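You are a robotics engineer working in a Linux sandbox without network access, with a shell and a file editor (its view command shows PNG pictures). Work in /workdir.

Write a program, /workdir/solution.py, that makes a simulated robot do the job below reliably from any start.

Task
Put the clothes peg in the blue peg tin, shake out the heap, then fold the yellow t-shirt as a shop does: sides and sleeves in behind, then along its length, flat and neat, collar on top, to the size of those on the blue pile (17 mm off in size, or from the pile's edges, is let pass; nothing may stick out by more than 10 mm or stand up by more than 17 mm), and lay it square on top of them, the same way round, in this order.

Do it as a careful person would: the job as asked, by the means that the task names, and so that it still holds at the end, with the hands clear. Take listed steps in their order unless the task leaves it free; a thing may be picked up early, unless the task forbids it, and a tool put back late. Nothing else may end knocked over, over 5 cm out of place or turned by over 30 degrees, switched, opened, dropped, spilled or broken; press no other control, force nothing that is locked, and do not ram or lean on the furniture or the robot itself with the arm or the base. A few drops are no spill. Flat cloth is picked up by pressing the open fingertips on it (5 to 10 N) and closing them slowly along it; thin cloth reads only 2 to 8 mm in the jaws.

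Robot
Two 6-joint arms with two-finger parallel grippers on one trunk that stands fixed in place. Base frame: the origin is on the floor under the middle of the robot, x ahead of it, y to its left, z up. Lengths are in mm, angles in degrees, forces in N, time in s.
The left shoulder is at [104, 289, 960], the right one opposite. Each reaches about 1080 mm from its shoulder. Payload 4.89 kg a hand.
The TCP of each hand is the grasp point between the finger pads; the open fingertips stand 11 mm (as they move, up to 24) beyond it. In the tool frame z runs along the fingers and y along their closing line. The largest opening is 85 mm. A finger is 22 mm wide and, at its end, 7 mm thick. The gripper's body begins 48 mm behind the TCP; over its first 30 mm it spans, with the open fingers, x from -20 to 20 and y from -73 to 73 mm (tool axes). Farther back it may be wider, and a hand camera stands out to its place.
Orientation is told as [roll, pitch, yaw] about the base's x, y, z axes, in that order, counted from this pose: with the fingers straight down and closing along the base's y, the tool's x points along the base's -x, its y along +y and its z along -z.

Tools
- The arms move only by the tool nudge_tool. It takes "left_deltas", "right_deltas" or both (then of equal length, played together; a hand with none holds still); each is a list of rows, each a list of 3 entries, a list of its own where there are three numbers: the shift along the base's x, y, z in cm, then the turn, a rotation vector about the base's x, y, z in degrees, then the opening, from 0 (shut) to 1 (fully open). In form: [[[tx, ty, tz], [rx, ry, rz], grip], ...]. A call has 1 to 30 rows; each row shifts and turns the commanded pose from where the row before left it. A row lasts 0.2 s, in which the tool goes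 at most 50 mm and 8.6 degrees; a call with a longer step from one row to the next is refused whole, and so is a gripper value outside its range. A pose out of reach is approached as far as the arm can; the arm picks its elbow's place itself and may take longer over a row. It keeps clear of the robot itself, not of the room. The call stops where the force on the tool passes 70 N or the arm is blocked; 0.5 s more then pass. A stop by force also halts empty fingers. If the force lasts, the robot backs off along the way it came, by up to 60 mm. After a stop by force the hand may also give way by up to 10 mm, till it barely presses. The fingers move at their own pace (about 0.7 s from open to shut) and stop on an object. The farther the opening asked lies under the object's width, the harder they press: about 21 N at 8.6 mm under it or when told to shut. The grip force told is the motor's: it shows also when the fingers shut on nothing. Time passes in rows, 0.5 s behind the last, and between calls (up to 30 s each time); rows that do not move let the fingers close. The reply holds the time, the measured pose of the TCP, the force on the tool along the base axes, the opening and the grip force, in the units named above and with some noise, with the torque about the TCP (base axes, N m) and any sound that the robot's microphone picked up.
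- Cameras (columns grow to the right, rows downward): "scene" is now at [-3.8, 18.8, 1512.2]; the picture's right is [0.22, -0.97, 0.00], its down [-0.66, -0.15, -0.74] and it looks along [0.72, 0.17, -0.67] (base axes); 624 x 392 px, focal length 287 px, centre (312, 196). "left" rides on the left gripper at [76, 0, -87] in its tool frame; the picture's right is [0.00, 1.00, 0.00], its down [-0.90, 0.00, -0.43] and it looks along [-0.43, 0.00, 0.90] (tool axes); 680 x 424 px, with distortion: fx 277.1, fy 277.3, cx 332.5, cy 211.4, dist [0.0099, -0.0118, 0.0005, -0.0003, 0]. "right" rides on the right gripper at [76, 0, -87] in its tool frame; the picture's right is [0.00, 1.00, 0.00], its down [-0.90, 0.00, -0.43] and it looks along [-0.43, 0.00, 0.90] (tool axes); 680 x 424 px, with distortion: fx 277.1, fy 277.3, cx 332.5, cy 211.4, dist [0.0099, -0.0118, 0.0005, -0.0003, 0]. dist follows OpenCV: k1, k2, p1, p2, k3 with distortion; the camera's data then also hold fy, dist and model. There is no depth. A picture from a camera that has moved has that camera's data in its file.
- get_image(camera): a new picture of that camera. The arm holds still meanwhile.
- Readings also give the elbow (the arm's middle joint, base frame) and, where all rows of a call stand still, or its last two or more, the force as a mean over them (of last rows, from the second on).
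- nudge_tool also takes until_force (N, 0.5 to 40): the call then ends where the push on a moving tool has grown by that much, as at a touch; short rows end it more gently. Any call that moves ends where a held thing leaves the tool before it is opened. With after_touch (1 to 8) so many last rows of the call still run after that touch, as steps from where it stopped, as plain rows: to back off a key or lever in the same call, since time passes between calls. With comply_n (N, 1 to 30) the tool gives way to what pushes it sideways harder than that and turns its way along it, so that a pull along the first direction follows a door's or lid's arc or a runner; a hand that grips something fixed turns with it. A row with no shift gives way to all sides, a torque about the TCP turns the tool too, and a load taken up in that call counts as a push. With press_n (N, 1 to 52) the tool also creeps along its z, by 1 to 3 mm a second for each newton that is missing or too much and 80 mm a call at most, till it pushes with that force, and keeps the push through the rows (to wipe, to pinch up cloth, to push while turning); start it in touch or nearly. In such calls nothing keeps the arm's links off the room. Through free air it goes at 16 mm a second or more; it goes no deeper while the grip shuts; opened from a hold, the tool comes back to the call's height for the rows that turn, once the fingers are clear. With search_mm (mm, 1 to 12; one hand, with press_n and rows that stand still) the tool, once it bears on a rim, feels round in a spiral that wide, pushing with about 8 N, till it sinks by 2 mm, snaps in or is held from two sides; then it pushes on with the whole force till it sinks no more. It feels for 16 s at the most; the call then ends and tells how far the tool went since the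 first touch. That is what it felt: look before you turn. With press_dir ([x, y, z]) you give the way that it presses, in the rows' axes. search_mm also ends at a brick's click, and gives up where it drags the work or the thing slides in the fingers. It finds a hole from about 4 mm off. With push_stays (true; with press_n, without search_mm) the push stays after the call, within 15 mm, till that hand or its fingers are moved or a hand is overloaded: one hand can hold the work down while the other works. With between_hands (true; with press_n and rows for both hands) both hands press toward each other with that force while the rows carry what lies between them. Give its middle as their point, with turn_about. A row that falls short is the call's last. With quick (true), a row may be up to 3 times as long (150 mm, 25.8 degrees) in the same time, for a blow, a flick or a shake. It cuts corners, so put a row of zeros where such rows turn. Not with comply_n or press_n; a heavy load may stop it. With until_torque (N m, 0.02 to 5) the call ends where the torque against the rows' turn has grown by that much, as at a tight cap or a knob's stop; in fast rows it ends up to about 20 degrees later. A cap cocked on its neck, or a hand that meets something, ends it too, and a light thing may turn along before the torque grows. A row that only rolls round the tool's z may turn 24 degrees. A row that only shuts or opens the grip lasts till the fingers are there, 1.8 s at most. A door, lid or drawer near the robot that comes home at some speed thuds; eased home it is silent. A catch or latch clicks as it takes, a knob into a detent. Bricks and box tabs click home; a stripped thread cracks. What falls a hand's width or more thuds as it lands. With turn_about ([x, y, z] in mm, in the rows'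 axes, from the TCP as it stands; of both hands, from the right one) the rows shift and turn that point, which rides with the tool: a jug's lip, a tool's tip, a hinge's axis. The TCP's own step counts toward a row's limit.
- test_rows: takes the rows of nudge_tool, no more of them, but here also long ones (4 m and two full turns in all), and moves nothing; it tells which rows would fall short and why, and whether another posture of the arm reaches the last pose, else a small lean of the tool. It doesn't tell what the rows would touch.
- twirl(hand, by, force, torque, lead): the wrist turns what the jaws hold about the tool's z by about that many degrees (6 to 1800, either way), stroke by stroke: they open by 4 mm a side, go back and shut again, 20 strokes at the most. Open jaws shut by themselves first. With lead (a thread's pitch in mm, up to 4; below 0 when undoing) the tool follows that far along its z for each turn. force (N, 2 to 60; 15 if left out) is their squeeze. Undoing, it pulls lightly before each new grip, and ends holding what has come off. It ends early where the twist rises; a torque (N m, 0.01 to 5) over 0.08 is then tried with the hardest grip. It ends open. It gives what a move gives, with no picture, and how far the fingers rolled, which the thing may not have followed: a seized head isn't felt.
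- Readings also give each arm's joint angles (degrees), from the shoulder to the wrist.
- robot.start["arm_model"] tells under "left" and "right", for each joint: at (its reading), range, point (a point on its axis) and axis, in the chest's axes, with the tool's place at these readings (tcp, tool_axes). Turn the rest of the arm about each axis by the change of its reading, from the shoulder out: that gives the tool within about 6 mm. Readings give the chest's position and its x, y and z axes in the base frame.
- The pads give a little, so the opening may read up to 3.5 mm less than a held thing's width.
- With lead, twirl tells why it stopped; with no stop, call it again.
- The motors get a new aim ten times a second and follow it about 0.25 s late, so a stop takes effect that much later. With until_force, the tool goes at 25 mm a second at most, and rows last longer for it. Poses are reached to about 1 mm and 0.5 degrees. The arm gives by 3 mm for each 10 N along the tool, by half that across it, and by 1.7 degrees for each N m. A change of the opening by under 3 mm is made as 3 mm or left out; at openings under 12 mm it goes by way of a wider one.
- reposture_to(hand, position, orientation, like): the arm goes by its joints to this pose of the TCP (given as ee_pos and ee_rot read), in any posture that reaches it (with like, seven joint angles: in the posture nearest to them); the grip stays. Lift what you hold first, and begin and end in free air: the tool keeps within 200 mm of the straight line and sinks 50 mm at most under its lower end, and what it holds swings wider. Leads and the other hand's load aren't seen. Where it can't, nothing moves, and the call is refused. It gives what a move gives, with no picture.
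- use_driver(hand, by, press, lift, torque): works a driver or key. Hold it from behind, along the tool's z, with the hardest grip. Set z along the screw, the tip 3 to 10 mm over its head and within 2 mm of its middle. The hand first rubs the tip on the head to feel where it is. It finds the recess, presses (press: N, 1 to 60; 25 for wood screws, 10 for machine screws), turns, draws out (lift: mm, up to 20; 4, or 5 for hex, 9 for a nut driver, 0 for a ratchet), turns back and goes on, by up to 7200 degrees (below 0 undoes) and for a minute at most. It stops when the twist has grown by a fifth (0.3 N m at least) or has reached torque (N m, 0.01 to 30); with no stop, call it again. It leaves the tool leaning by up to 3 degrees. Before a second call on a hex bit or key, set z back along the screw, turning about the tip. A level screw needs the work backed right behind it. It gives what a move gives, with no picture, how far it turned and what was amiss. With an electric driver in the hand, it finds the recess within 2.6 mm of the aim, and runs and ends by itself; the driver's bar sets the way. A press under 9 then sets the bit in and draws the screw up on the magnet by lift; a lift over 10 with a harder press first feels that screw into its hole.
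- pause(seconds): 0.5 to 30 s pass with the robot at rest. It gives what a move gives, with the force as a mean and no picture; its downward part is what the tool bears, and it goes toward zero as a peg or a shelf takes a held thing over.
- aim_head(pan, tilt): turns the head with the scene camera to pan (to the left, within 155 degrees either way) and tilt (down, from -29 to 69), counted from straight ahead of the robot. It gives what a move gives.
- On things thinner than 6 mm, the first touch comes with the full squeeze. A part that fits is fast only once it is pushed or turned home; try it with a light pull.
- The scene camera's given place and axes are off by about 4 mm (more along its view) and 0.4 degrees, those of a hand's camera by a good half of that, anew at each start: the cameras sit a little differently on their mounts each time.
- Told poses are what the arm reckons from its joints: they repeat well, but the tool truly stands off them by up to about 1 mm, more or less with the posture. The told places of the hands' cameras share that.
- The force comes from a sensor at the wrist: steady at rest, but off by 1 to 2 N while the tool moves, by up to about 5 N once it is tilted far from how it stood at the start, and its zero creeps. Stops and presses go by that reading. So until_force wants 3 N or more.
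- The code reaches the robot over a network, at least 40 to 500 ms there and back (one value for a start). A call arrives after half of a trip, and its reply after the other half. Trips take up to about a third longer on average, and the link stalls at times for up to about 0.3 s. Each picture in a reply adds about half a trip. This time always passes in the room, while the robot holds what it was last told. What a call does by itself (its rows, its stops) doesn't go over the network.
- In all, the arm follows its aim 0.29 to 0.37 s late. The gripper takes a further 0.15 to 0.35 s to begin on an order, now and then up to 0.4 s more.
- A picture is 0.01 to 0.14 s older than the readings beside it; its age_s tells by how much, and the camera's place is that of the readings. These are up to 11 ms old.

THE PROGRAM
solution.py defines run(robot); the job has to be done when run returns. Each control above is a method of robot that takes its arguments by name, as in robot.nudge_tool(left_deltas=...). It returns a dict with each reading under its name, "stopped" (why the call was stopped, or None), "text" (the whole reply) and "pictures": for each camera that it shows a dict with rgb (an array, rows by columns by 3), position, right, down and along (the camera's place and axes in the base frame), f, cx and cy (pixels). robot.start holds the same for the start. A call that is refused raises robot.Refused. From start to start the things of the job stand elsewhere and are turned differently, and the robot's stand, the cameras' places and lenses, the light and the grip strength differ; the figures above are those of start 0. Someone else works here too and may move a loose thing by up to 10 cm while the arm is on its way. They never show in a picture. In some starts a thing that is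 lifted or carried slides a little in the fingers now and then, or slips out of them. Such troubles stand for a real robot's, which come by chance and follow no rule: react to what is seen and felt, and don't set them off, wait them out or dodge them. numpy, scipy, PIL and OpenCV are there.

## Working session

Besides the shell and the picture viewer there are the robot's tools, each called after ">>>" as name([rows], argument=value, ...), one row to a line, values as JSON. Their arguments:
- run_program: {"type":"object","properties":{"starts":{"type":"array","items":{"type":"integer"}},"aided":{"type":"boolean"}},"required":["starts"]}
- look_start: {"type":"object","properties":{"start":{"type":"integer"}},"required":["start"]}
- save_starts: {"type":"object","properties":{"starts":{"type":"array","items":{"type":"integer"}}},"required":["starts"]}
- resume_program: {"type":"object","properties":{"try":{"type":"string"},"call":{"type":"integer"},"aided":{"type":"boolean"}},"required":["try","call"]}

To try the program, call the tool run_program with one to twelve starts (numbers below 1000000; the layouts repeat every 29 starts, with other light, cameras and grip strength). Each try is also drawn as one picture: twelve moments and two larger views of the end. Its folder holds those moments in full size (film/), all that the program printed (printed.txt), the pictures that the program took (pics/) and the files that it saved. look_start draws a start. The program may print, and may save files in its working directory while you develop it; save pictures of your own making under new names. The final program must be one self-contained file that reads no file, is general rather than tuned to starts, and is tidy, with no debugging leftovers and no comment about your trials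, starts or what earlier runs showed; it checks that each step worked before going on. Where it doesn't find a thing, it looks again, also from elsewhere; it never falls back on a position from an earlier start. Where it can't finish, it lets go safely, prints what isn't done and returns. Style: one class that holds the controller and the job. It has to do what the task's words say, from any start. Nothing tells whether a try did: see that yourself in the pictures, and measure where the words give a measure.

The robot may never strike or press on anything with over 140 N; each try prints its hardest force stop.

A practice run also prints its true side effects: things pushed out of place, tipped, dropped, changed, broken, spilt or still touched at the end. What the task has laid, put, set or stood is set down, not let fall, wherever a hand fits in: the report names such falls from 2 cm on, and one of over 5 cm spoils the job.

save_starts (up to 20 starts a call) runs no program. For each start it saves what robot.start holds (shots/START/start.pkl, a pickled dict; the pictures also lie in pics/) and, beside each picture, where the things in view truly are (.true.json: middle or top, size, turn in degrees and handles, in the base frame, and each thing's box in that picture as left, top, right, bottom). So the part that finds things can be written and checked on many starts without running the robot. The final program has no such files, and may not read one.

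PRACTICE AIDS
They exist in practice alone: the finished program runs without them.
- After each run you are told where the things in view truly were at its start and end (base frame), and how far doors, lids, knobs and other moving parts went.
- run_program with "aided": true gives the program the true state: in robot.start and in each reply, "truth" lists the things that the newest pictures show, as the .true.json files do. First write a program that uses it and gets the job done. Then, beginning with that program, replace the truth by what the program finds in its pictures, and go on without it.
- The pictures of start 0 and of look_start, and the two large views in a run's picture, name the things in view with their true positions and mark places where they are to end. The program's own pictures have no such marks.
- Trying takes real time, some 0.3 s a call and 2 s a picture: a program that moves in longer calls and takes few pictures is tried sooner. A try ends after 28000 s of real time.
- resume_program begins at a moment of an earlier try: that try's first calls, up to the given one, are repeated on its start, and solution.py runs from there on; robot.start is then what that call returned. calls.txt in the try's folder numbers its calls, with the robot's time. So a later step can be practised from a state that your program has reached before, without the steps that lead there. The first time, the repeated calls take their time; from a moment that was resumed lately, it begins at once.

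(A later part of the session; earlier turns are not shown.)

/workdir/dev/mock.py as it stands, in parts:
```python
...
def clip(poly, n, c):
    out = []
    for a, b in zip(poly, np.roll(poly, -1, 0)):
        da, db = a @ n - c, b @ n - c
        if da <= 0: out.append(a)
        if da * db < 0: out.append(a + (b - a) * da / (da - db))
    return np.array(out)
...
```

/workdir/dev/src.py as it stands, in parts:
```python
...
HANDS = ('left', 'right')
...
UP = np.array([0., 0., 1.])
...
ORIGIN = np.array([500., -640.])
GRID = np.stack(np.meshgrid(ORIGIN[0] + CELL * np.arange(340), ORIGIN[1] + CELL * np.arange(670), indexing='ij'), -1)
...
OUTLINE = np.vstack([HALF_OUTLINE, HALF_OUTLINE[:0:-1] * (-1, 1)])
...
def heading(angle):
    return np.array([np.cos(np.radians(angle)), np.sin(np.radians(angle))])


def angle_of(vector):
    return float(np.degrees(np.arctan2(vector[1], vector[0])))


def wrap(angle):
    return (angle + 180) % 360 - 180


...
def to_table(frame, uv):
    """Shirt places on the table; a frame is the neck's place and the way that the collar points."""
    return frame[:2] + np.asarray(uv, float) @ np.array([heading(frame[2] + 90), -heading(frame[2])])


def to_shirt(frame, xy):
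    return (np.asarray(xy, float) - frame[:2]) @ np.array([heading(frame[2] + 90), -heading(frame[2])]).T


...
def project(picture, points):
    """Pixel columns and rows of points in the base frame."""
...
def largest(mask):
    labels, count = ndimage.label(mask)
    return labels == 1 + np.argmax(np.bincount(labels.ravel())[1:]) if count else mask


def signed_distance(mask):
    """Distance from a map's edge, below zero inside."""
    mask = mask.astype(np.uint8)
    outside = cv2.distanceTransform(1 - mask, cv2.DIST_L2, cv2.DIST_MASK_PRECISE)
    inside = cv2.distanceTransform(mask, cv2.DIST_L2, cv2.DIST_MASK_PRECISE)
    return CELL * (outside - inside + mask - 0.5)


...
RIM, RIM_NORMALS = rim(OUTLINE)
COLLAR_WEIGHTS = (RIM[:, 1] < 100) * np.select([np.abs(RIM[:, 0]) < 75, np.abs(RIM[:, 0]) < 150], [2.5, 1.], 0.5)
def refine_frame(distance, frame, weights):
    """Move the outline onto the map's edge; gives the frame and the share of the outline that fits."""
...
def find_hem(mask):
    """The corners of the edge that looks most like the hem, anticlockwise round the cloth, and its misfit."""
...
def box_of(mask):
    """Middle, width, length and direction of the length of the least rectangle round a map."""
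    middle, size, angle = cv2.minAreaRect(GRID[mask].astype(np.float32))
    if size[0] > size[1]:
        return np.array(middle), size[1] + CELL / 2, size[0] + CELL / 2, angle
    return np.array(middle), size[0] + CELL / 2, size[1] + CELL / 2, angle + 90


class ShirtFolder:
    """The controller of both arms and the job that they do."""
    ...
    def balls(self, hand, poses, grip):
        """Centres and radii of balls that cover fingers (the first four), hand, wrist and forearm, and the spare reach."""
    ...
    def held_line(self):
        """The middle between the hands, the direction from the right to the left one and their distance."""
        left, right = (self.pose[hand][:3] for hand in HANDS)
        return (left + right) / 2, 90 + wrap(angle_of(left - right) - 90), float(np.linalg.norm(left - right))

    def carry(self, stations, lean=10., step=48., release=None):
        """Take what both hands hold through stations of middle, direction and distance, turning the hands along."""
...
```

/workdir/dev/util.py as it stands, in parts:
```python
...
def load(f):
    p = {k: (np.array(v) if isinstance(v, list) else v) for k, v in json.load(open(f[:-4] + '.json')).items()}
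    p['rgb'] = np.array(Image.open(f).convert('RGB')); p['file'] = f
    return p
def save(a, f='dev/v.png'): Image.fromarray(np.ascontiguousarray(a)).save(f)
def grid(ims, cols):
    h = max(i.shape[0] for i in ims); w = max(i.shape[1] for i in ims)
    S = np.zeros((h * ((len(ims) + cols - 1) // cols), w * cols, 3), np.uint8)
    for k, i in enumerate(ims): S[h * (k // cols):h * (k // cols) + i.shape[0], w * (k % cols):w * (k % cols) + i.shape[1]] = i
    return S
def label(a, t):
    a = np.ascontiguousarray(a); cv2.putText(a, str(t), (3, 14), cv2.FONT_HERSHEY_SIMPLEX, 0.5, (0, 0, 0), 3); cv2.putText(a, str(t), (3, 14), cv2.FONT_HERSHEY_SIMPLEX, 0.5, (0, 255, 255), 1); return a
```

View /workdir/dev/v.png

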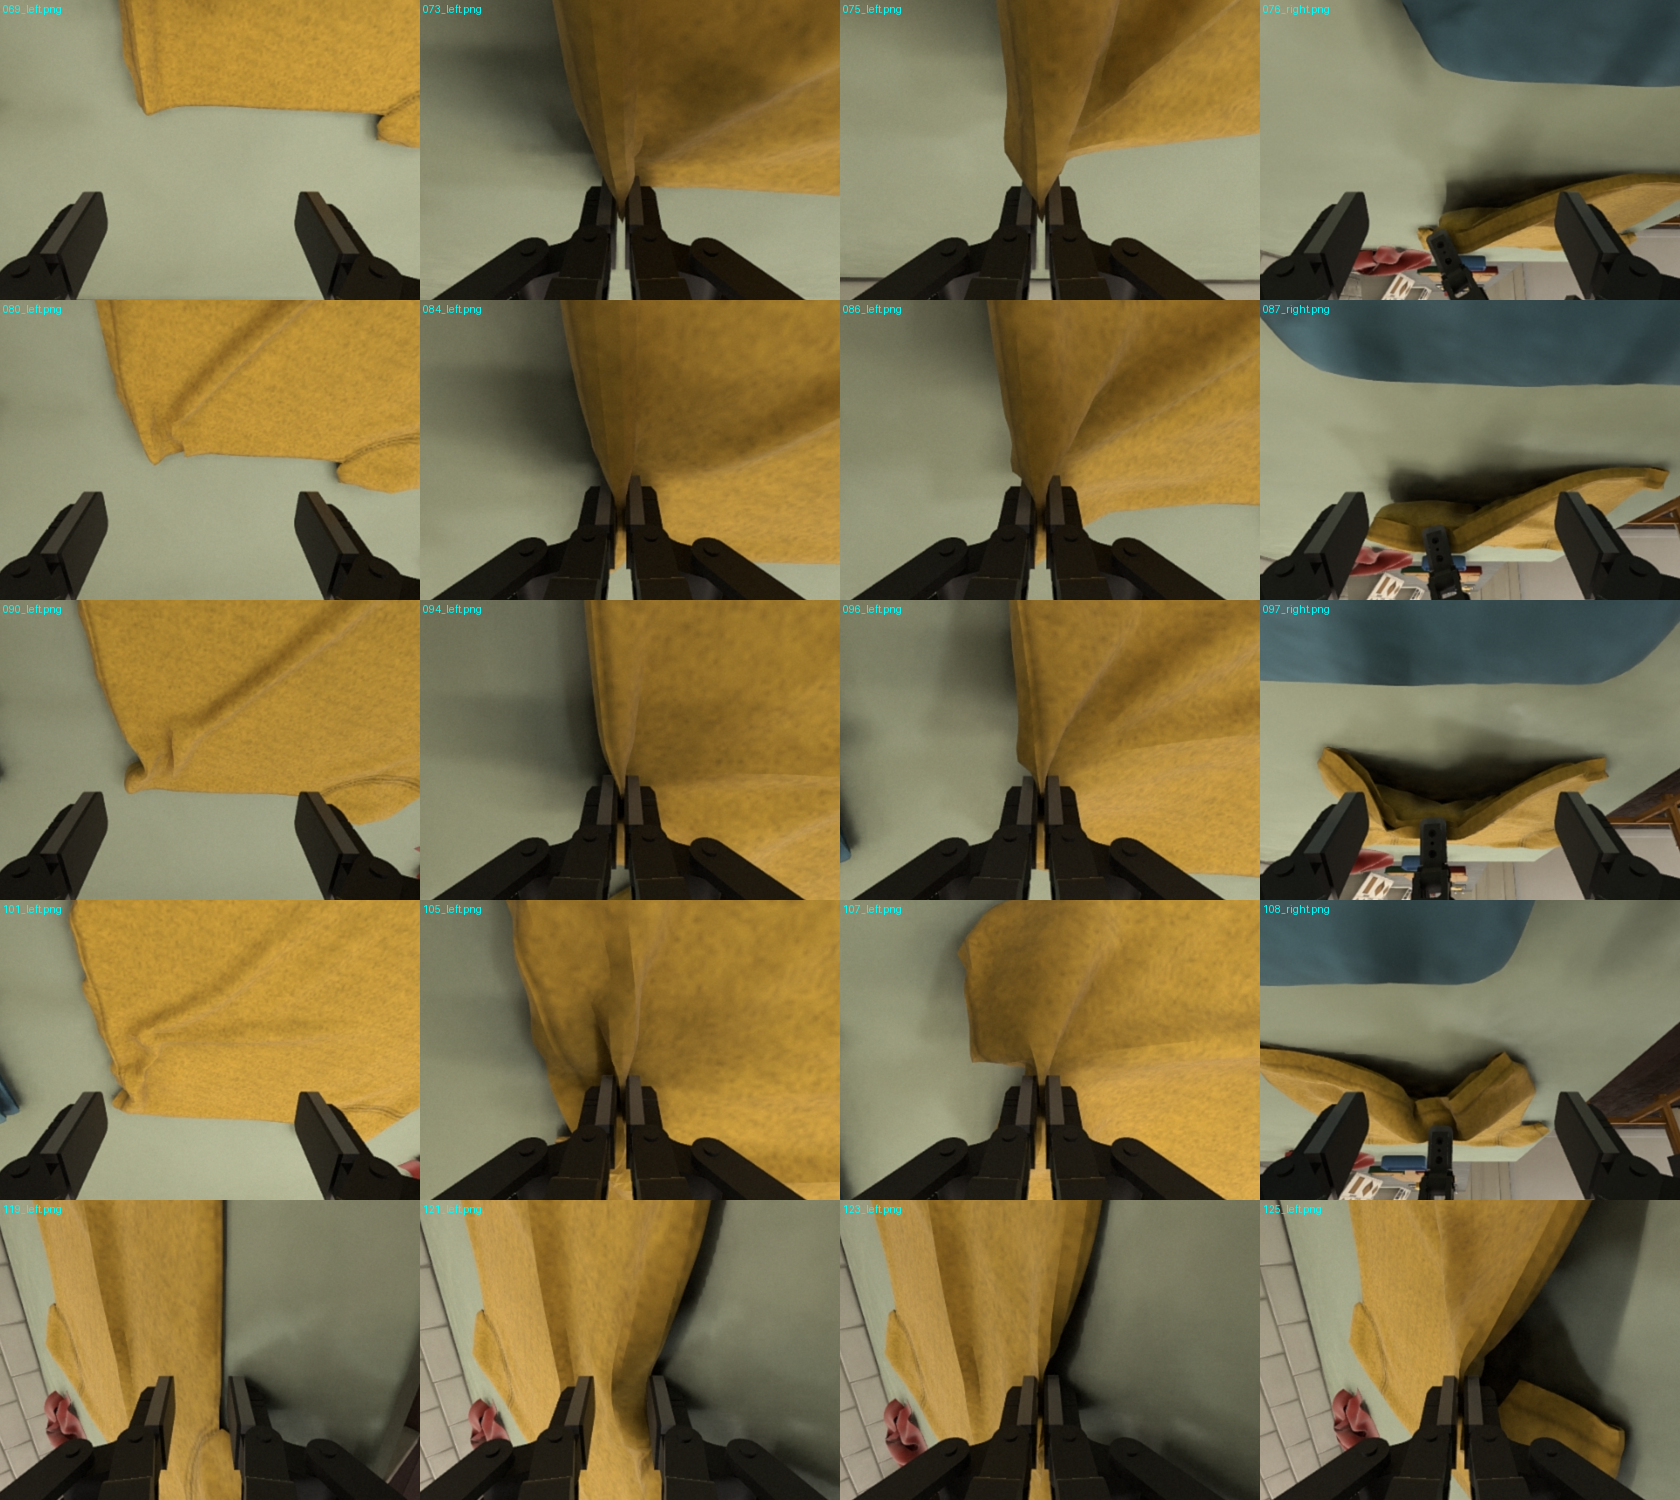

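```bash
cd /workdir && ls shots/1 shots/1/pics; python - <<'EOF'
import json,glob
t=json.load(open(glob.glob('/workdir/shots/1/pics/*scene*.true.json')[0]))
for x in (t if isinstance(t,list) else t.get('things',t)): print(x)
EOF
```

```text
shots/1:
pics
start.pkl

shots/1/pics:
000_left.json
000_left.png
000_left.true.json
000_right.json
000_right.png
000_right.true.json
000_scene.json
000_scene.png
000_scene.true.json
{'name': 'clothes peg', 'centre': [792.0, 417.0, 745.0], 'size': [16.0, 72.0, 11.0], 'yaw': -99.0, 'tilt': 0, 'foot_top_z': [740.0, 751.0], 'box': [254, 186, 266, 199]}
{'name': 'peg tin', 'top': [920.0, 540.0, 744.0], 'size': [84.0, 114.0], 'yaw': -90.0}
{'name': 'yellow t-shirt', 'centre': [813.0, 54.0, 772.0], 'corners': [[712.0, 105.0, 744.0], [861.0, -63.0, 748.0], [911.0, 10.0, 742.0], [742.0, 154.0, 744.0]], 'top_z': 851.0, 'own_corners': [[734.0, 50.0, 741.0], [806.0, 59.0, 741.0], [862.0, -44.0, 741.0], [758.0, 131.0, 741.0]], 'lies_open': 0.2, 'neck': [897.0, 32.0, 745.0], 'box': [320, 176, 379, 221]}
```

```bash
cd /workdir && grep -h -i "blue\|pile" runs/013_start1/pics/*.true.json 2>/dev/null | head -3; ls runs/013_start1/pics | head; cat > dev/t6.py <<'EOF'
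import sys,pickle; sys.path.insert(0,'dev')
from src import *
out=[]
for s in range(29):
    st=pickle.load(open(f'shots/{s}/start.pkl','rb')); p=st['pictures']['scene']
    col,row=project(p,np.dstack([GRID,np.full(GRID.shape[:2],775.)]))
    im=cv2.remap(p['rgb'].astype(np.float32),col.astype(np.float32),row.astype(np.float32),cv2.INTER_LINEAR)
    on=(np.abs(GRID[...,1])<600)&(GRID[...,0]>620)
    r,g,b=np.moveaxis((im+2)/(np.median(im[on],0)+2),-1,0)
    m=largest(ndimage.binary_opening((b>1.45*r)&(GRID[...,1]<0),iterations=2))
    mid,w,l,a=box_of(m); a=wrap(2*a)/2
    far=mid+100*heading(a)+60*heading(a+90)
    print(s,mid.round(),round(w),round(l),round(a),'left reach',round(np.linalg.norm(far-(60,420))))
EOF
python dev/t6.py
```

```text
000_left.json
000_left.png
000_right.json
000_right.png
000_scene.json
000_scene.png
002_left.json
002_left.png
004_left.json
004_left.png
0 [ 813. -204.] 181 227 -8 left reach 1037
1 [ 814. -364.] 179 226 -14 left reach 1145
2 [ 827. -283.] 181 226 -4 left reach 1087
3 [ 790. -366.] 198 222 21 left reach 1060
4 [ 749. -242.] 194 224 24 left reach 946
5 [ 730. -326.] 186 227 2 left reach 1027
6 [ 845. -298.] 195 228 17 left reach 1069
7 [ 773. -235.] 175 227 -24 left reach 1048
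8 [ 768. -348.] 180 228 -18 left reach 1108
9 [ 715. -235.] 183 227 0 left reach 961
10 [ 825. -244.] 192 221 20 left reach 1015
11 [ 743. -241.] 185 225 5 left reach 977
12 [ 819. -206.] 176 215 -9 left reach 1045
13 [ 769. -365.] 186 234 -9 left reach 1104
14 [ 812. -379.] 187 228 -1 left reach 1130
15 [ 821. -293.] 179 230 -31 left reach 1130
16 [ 790. -259.] 181 234 -11 left reach 1055
17 [ 824. -237.] 190 228 15 left reach 1022
18 [ 831. -243.] 177 225 -5 left reach 1069
19 [ 782. -258.] 195 225 24 left reach 981
20 [ 770. -223.] 176 220 -4 left reach 1006
21 [ 838. -361.] 201 223 24 left reach 1089
22 [ 744. -382.] 192 226 8 left reach 1063
23 [ 787. -242.] 178 231 -18 left reach 1054
24 [ 764. -245.] 189 227 13 left reach 982
25 [ 769. -348.] 188 223 7 left reach 1061
26 [ 788. -382.] 179 231 -23 left reach 1153
27 [ 792. -366.] 188 226 6 left reach 1093
28 [ 802. -324.] 180 227 -13 left reach 1109
```

```bash
cd /workdir && cat dev/mock.py | head -50; grep -h "meet the other" runs/*/log.txt | wc -l; cat runs/013_start1/pics/000_left.json | head -5
```

```text
import sys, os, pickle, time
sys.path.insert(0, '/workdir'); os.makedirs('/tmp/m', exist_ok=True)
import numpy as np, cv2
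import solution as S
from solution import *
os.chdir('/tmp/m')
def clip(poly, n, c):
    out = []
    for a, b in zip(poly, np.roll(poly, -1, 0)):
        da, db = a @ n - c, b @ n - c
        if da <= 0: out.append(a)
        if da * db < 0: out.append(a + (b - a) * da / (da - db))
    return np.array(out)
def fold(polys, n, c):
    n = np.array(n, float); out = []
    for p in polys:
        a, b = clip(p, n, c), clip(p, -n, -c)
        if len(a): out.append(a)
        if len(b): out.append(b - 2 * (b @ n - c)[:, None] * n)
    return out
def rect(c, w, l, a): return to_table(np.array([*c, a]), np.array([(-w, -l), (w, -l), (w, l), (-w, l)]) / 2)
class Fake:
    class Refused(Exception): pass
    def __init__(s, start, pile):
        s.start = pickle.load(open(f'/workdir/shots/{start}/start.pkl', 'rb')); s.r = dict(s.start); s.t = 0
        s.R = {h: Rotation.from_euler('xyz', s.r[h + '_ee_rot'], degrees=True).as_matrix() @ DOWN for h in HANDS}
        s.P = {h: np.array(s.r[h + '_ee_pos']) for h in HANDS}; s.g = {h: 1 for h in HANDS}
        s.peg = (np.array([850., 420]), -30); s.pile = pile; s.inpeg = False
        s.frame = np.array([810., 40, 0]); s.polys = [np.array([(-70, -70), (70, -80), (90, -20), (150, -20), (150, 30), (70, 70), (-70, 70.)])]; s.front = False; s.hangprint = True
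        s.F = ShirtFolder(s)
    def aim_head(s, **k): return s.r
    def nudge_tool(s, **k):
        s.r = dict(s.r); s.r['stopped'] = None; s.r['text'] = ''
        for h in HANDS:
            rows = k.get(h + '_deltas', [])
            assert len(rows) <= 30
            for d, rv, g in rows:
                m = 3 if k.get('quick') else 1
                assert np.linalg.norm(d) <= 5 * m and np.linalg.norm(rv) <= 8.6 * m and 0 <= g <= 1, (d, rv, g)
                s.P[h] = s.P[h] + 10 * np.array(d); s.R[h] = Rotation.from_rotvec(rv, degrees=True).as_matrix() @ s.R[h]
                tip = s.P[h] + 24 * s.R[h][:, 2]
                if g == 0 and s.g[h] > 0 and np.linalg.norm(tip[:2] - s.peg[0]) < 10 and tip[2] < 750 and s.peg[0][1] < 500: s.inpeg = True
                if g > 0 and s.inpeg: s.inpeg = False; s.peg = (tip[:2], 0)
                s.g[h] = g
                if 'until_force' in k and tip[2] < 739: s.r['stopped'] = 'touch'; break
                assert tip[2] > 737, tip
                s.r[h + '_ee_pos'] = s.P[h].tolist(); s.r[h + '_ee_rot'] = Rotation.from_matrix(s.R[h] @ DOWN).as_euler('xyz', degrees=True).tolist()
                s.F.reading = s.r; sp = s.F.balls(h, s.F.measured(h, 0), 0)[2][0]
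                if sp < 8: print('SPARE', h, round(sp), np.round(tip), list(k))
            s.r[h + '_ee_pos'] = np.round(s.P[h], 1).tolist(); s.r[h + '_ee_rot'] = Rotation.from_matrix(s.R[h] @ DOWN).as_euler('xyz', degrees=True).tolist()
13
{"position": [458.5, 523.4, 1101.1], "right": [-0.0005, 1.0, 0.0002], "down": [0.9028, 0.0003, 0.4299], "along": [0.4299, 0.0004, -0.9028], "f": 277.1, "cx": 332.5, "cy": 211.4, "fy": 277.3, "dist": [0.0099, -0.0118, 0.0005, -0.0003, 0], "model": "radial", "age_s": 0.085}
```

```bash
cd /workdir && cat > dev/t7.py <<'EOF'
import sys,pickle,re,ast; sys.path.insert(0,'dev')
from src import *
class R: start=pickle.load(open('shots/1/start.pkl','rb'))
names='f0 f1 f2 f3 k0 k1 cam h120 h165 h215 h266 h295 w_mid inner mid2 end f80 f160 f240'.split()
for s in (0,1,3,5,7,9,2):
  L=open(f'runs/013_start{s}/log.txt').read().split('\n')
  idx=[i for i,l in enumerate(L) if 'choose_pinch -> {\'left' in l and 'right' in l and re.search('lay_by',L[i-1])]
  for i in idx[-1:] if s not in (9,2) else idx:
    P=ast.literal_eval(L[i].split('-> ')[1]); d=ShirtFolder(R); d.pose={h:np.array(P[h]) for h in HANDS}; d.grip={h:0 for h in HANDS}
    out=[]
    def send(poses,grips,**k):
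        (a,ra,_),(b,rb,_)=(d.balls(h,poses[h],0) for h in HANDS)
        g=np.linalg.norm(a[:,:,None]-b[:,None],axis=-1)-ra[:,None]-rb
        for r in range(3,min(9,len(g))):
            k=np.unravel_index(g[r].argmin(),g[r].shape); out.append(f'{r}:{g[r].min():.0f}({names[k[0]]}-{names[k[1]]})')
    d.send=send
    m,st,di=d.held_line(); ang=-2 if 'shoulders' in L[i-1] else 0
    d.carry([(m+60*UP,st,di-10),((790,140,740+405),(st+ang)/2,di-22)],lean=42.)
    bad=[re.search(r'row \d+',l).group() for l in L[i:i+6] if 'meet the' in l]
    print(s,bad,round(di),[round(P[h][3]) for h in HANDS],' '.join(out))
EOF
python dev/t7.py; grep -h "meet the other" runs/*/log.txt | cut -c1-30,150-330 | head -13
```

```text
0 ['row 5'] 247 [-17, -17] 3:23(inner-h165) 4:21(inner-h165) 5:17(inner-h120) 6:15(inner-k0) 7:15(inner-k0) 8:16(inner-k0)
1 ['row 6'] 241 [5, 5] 3:56(inner-h165) 4:43(inner-h120) 5:29(inner-h120) 6:15(inner-k0) 7:15(inner-k0) 8:17(inner-k0)
3 ['row 6'] 241 [3, 3] 3:47(inner-h165) 4:39(inner-h165) 5:28(inner-h120) 6:16(inner-k0) 7:15(inner-k0) 8:18(inner-k0)
5 ['row 5'] 287 [-4, 41] 3:55(inner-h120) 4:29(inner-h120) 5:16(inner-h120) 6:19(inner-h120) 7:16(inner-h120) 8:20(inner-h120)
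7 ['row 6'] 242 [2, 2] 3:58(inner-h165) 4:37(inner-h120) 5:18(inner-h120) 6:15(inner-k0) 7:14(inner-k0) 8:17(inner-k0)
9 [] 246 [126, 66] 3:140(cam-k0) 4:144(cam-k0) 5:147(cam-h120) 6:149(cam-h120) 7:146(cam-h120) 8:143(cam-k0)
9 [] 255 [134, 179] 3:101(cam-h165) 4:119(cam-h165) 5:137(cam-h165) 6:156(cam-h165) 7:156(cam-h120) 8:156(cam-h120)
9 [] 247 [8, 174] 3:79(k1-inner) 4:85(k1-inner) 5:95(k1-inner) 6:116(k1-inner) 7:138(k1-inner) 8:158(k1-inner)
9 [] 261 [-44, 1] 3:69(inner-h120) 4:70(inner-k0) 5:66(inner-k0) 6:64(inner-k0) 7:60(inner-k0) 8:56(inner-k0)
9 [] 241 [6, 6] 3:52(inner-h165) 4:45(inner-h120) 5:34(inner-h120) 6:19(inner-k0) 7:22(inner-k0) 8:24(inner-k0)
2 [] 261 [90, 75] 3:149(cam-h120) 4:151(cam-h120) 5:154(cam-h120) 6:156(cam-h120) 7:153(cam-h120) 8:151(cam-k0)
2 [] 277 [15, 165] 3:63(k1-inner) 4:68(k1-inner) 5:78(k1-inner) 6:101(k1-inner) 7:127(k1-inner) 8:150(k1-inner)
2 [] 242 [6, 6] 3:57(inner-h165) 4:51(inner-h120) 5:40(inner-k0) 6:27(inner-k0) 7:28(inner-k0) 8:30(inner-k0)
{'stopped': None, 'text': 'lefure of the arm reaches the last pose)\nright hand would fall short: row 1 (row 1: the arm would meet the other arm; short by 30.0 mm and 0.0 degrees; another posture of the arm reac
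   NOTE right hand out of reac
   NOTE right hand out of reac
   NOTE left hand out of reach
   NOTE left hand out of reach right hand out of reach, approached as far as the arm can: row 1 (row 1: the arm would meet the other arm; short by 37.0 mm and 0.0 degrees)
   NOTE right hand out of reac
n=53 t=118.8 real=845 rows=[15t hand out of reach, approached as far as the arm can: row 5 (row 5: the arm would meet the other arm; short by 4.0 mm and 3.0 degrees)
n=66 t=151.5 real=1071 rows=[1 hand out of reach, approached as far as the arm can: row 6 (row 6: the arm would meet the other arm; short by 7.0 mm and 6.0 degrees)
n=78 t=196.2 real=1396 rows=[1t hand out of reach, approached as far as the arm can: row 6 (row 6: the arm would meet the other arm; short by 6.0 mm and 5.0 degrees)
n=77 t=197.1 real=1432 rows=[1ft hand out of reach, approached as far as the arm can: row 6 (row 6: the arm would meet the other arm; short by 9.0 mm and 5.0 degrees)
n=121 t=294.0 real=2284 rows=[left hand out of reach, approached as far as the arm can: row 5 (row 5: the arm would meet the other arm; short by 11.0 mm and 5.0 degrees) | right hand out of reach, approached as 
n=152 t=279.3 real=2432 rows=[left hand out of reach, approached as far as the arm can: row 6 (row 6: the arm would meet the other arm; short by 9.0 mm and 6.0 degrees) | right hand out of reach, approached as f
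n=123 t=273.1 real=2099 rows=[t hand out of reach, approached as far as the arm can: row 6 (row 6: the arm would meet the other arm; short by 9.0 mm and 3.0 degrees) | right hand out of reach, approached as far 
```

```bash
cd /workdir && cat dev/util.py; cat > dev/t8.py <<'EOF'
import sys; sys.path.insert(0,'dev'); sys.path.insert(0,'.')
exec(open('dev/util.py').read())
from src import *
rows=[]
W=COLLAR_WEIGHTS*(np.abs(RIM[:,0])<135)
for s,n in [(2,77),(9,125),(12,149),(4,63),(4,74),(5,65),(3,63),(1,63),(9,101),(9,112),(3,75),(5,76)]:
    z=np.load(f'runs/013_start{s}/look_{n:03d}.npz'); cloth,motif=z['cloth'],largest(z['motif'])
    corners,mis=find_hem(cloth)
    c=GRID[motif].mean(0); b=box_of(motif)
    a=angle_of(c-corners.mean(0))
    f0=np.array([*(c+142*heading(a)),a])
    f,sc=refine_frame(signed_distance(cloth),f0,W)
    print(s,n,'mis %.1f'%mis,'score %.2f'%sc,f0.round(),f.round(),'print',to_shirt(f,c).round(),np.round(b[1:]),'hem',to_shirt(f,corners).round().tolist())
    im=np.clip(z['im']*1.5,0,255).astype(np.uint8).copy()
    im=cv2.resize(im,None,fx=2,fy=2)
    px=lambda p:((np.asarray(p)-ORIGIN))[...,::-1].round().astype(np.int32)
    cv2.polylines(im,[px(to_table(f,OUTLINE))],True,(0,0,255),1)
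    for q in corners: cv2.circle(im,tuple(map(int,px(q))),4,(255,0,0),1)
    rows.append(label(np.ascontiguousarray(cv2.resize(im[80:600,520:1100][::-1,::-1],None,fx=.75,fy=.75,interpolation=cv2.INTER_AREA)),f'{s} {n}'))
save(grid(rows,4))
EOF
python dev/t8.py
```

```text
import json, glob, numpy as np, cv2
from PIL import Image
def load(f):
    p = {k: (np.array(v) if isinstance(v, list) else v) for k, v in json.load(open(f[:-4] + '.json')).items()}
    p['rgb'] = np.array(Image.open(f).convert('RGB')); p['file'] = f
    return p
def save(a, f='dev/v.png'): Image.fromarray(np.ascontiguousarray(a)).save(f)
def grid(ims, cols):
    h = max(i.shape[0] for i in ims); w = max(i.shape[1] for i in ims)
    S = np.zeros((h * ((len(ims) + cols - 1) // cols), w * cols, 3), np.uint8)
    for k, i in enumerate(ims): S[h * (k // cols):h * (k // cols) + i.shape[0], w * (k % cols):w * (k % cols) + i.shape[1]] = i
    return S
def label(a, t):
    a = np.ascontiguousarray(a); cv2.putText(a, str(t), (3, 14), cv2.FONT_HERSHEY_SIMPLEX, 0.5, (0, 0, 0), 3); cv2.putText(a, str(t), (3, 14), cv2.FONT_HERSHEY_SIMPLEX, 0.5, (0, 255, 255), 1); return a
2 77 mis 1.6 score 0.43 [818. 427.  91.] [837. 409.  89.] print [ 16. 124.] [ 25.  85. 180.] hem [[166.0, 409.0], [-151.0, 412.0]]
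9 125 mis 2.8 score 0.88 [814. 433.  88.] [827. 422.  88.] print [ 13. 132.] [27. 89.  0.] hem [[166.0, 417.0], [-140.0, 426.0]]
12 149 mis 2.6 score 0.86 [811. 381.  89.] [806. 378.  89.] print [ -4. 139.] [ 23.  85. 180.] hem [[158.0, 410.0], [-158.0, 403.0]]
4 63 mis 5.1 score 0.95 [785. 374.  94.] [804. 370.  90.] print [  9. 137.] [ 27.  91. 180.] hem [[153.0, 383.0], [-167.0, 370.0]]
4 74 mis 4.7 score 0.94 [777. 345.  93.] [789. 344.  90.] print [  4. 140.] [ 27.  91. 180.] hem [[150.0, 377.0], [-166.0, 369.0]]
5 65 mis 3.7 score 0.65 [784. 368.  92.] [772. 371.  95.] print [ -4. 145.] [ 27.  87. 180.] hem [[164.0, 378.0], [-147.0, 414.0]]
3 63 mis 6.3 score 0.86 [828. 376.  90.] [840. 366.  88.] print [  7. 131.] [ 27.  89. 180.] hem [[161.0, 379.0], [-162.0, 372.0]]
1 63 mis 7.3 score 0.79 [801. 371.  91.] [800. 353.  96.] print [  9. 124.] [ 27.  87. 180.] hem [[191.0, 352.0], [-131.0, 372.0]]
9 101 mis 4.5 score 0.92 [800. 382.  94.] [818. 370.  90.] print [  9. 130.] [ 27.  89. 180.] hem [[141.0, 395.0], [-156.0, 389.0]]
9 112 mis 8.6 score 0.17 [890. 306.  34.] [905. 301.  36.] print [ 17. 152.] [ 27.  89. 180.] hem [[168.0, 272.0], [-125.0, 402.0]]
3 75 mis 2.4 score 0.95 [784. 352.  91.] [787. 344.  93.] print [  8. 134.] [ 29.  89. 180.] hem [[173.0, 368.0], [-140.0, 373.0]]
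5 76 mis 4.9 score 0.64 [769. 348.  94.] [759. 351.  97.] print [ -2. 145.] [26. 88.  8.] hem [[164.0, 352.0], [-142.0, 397.0]]
```

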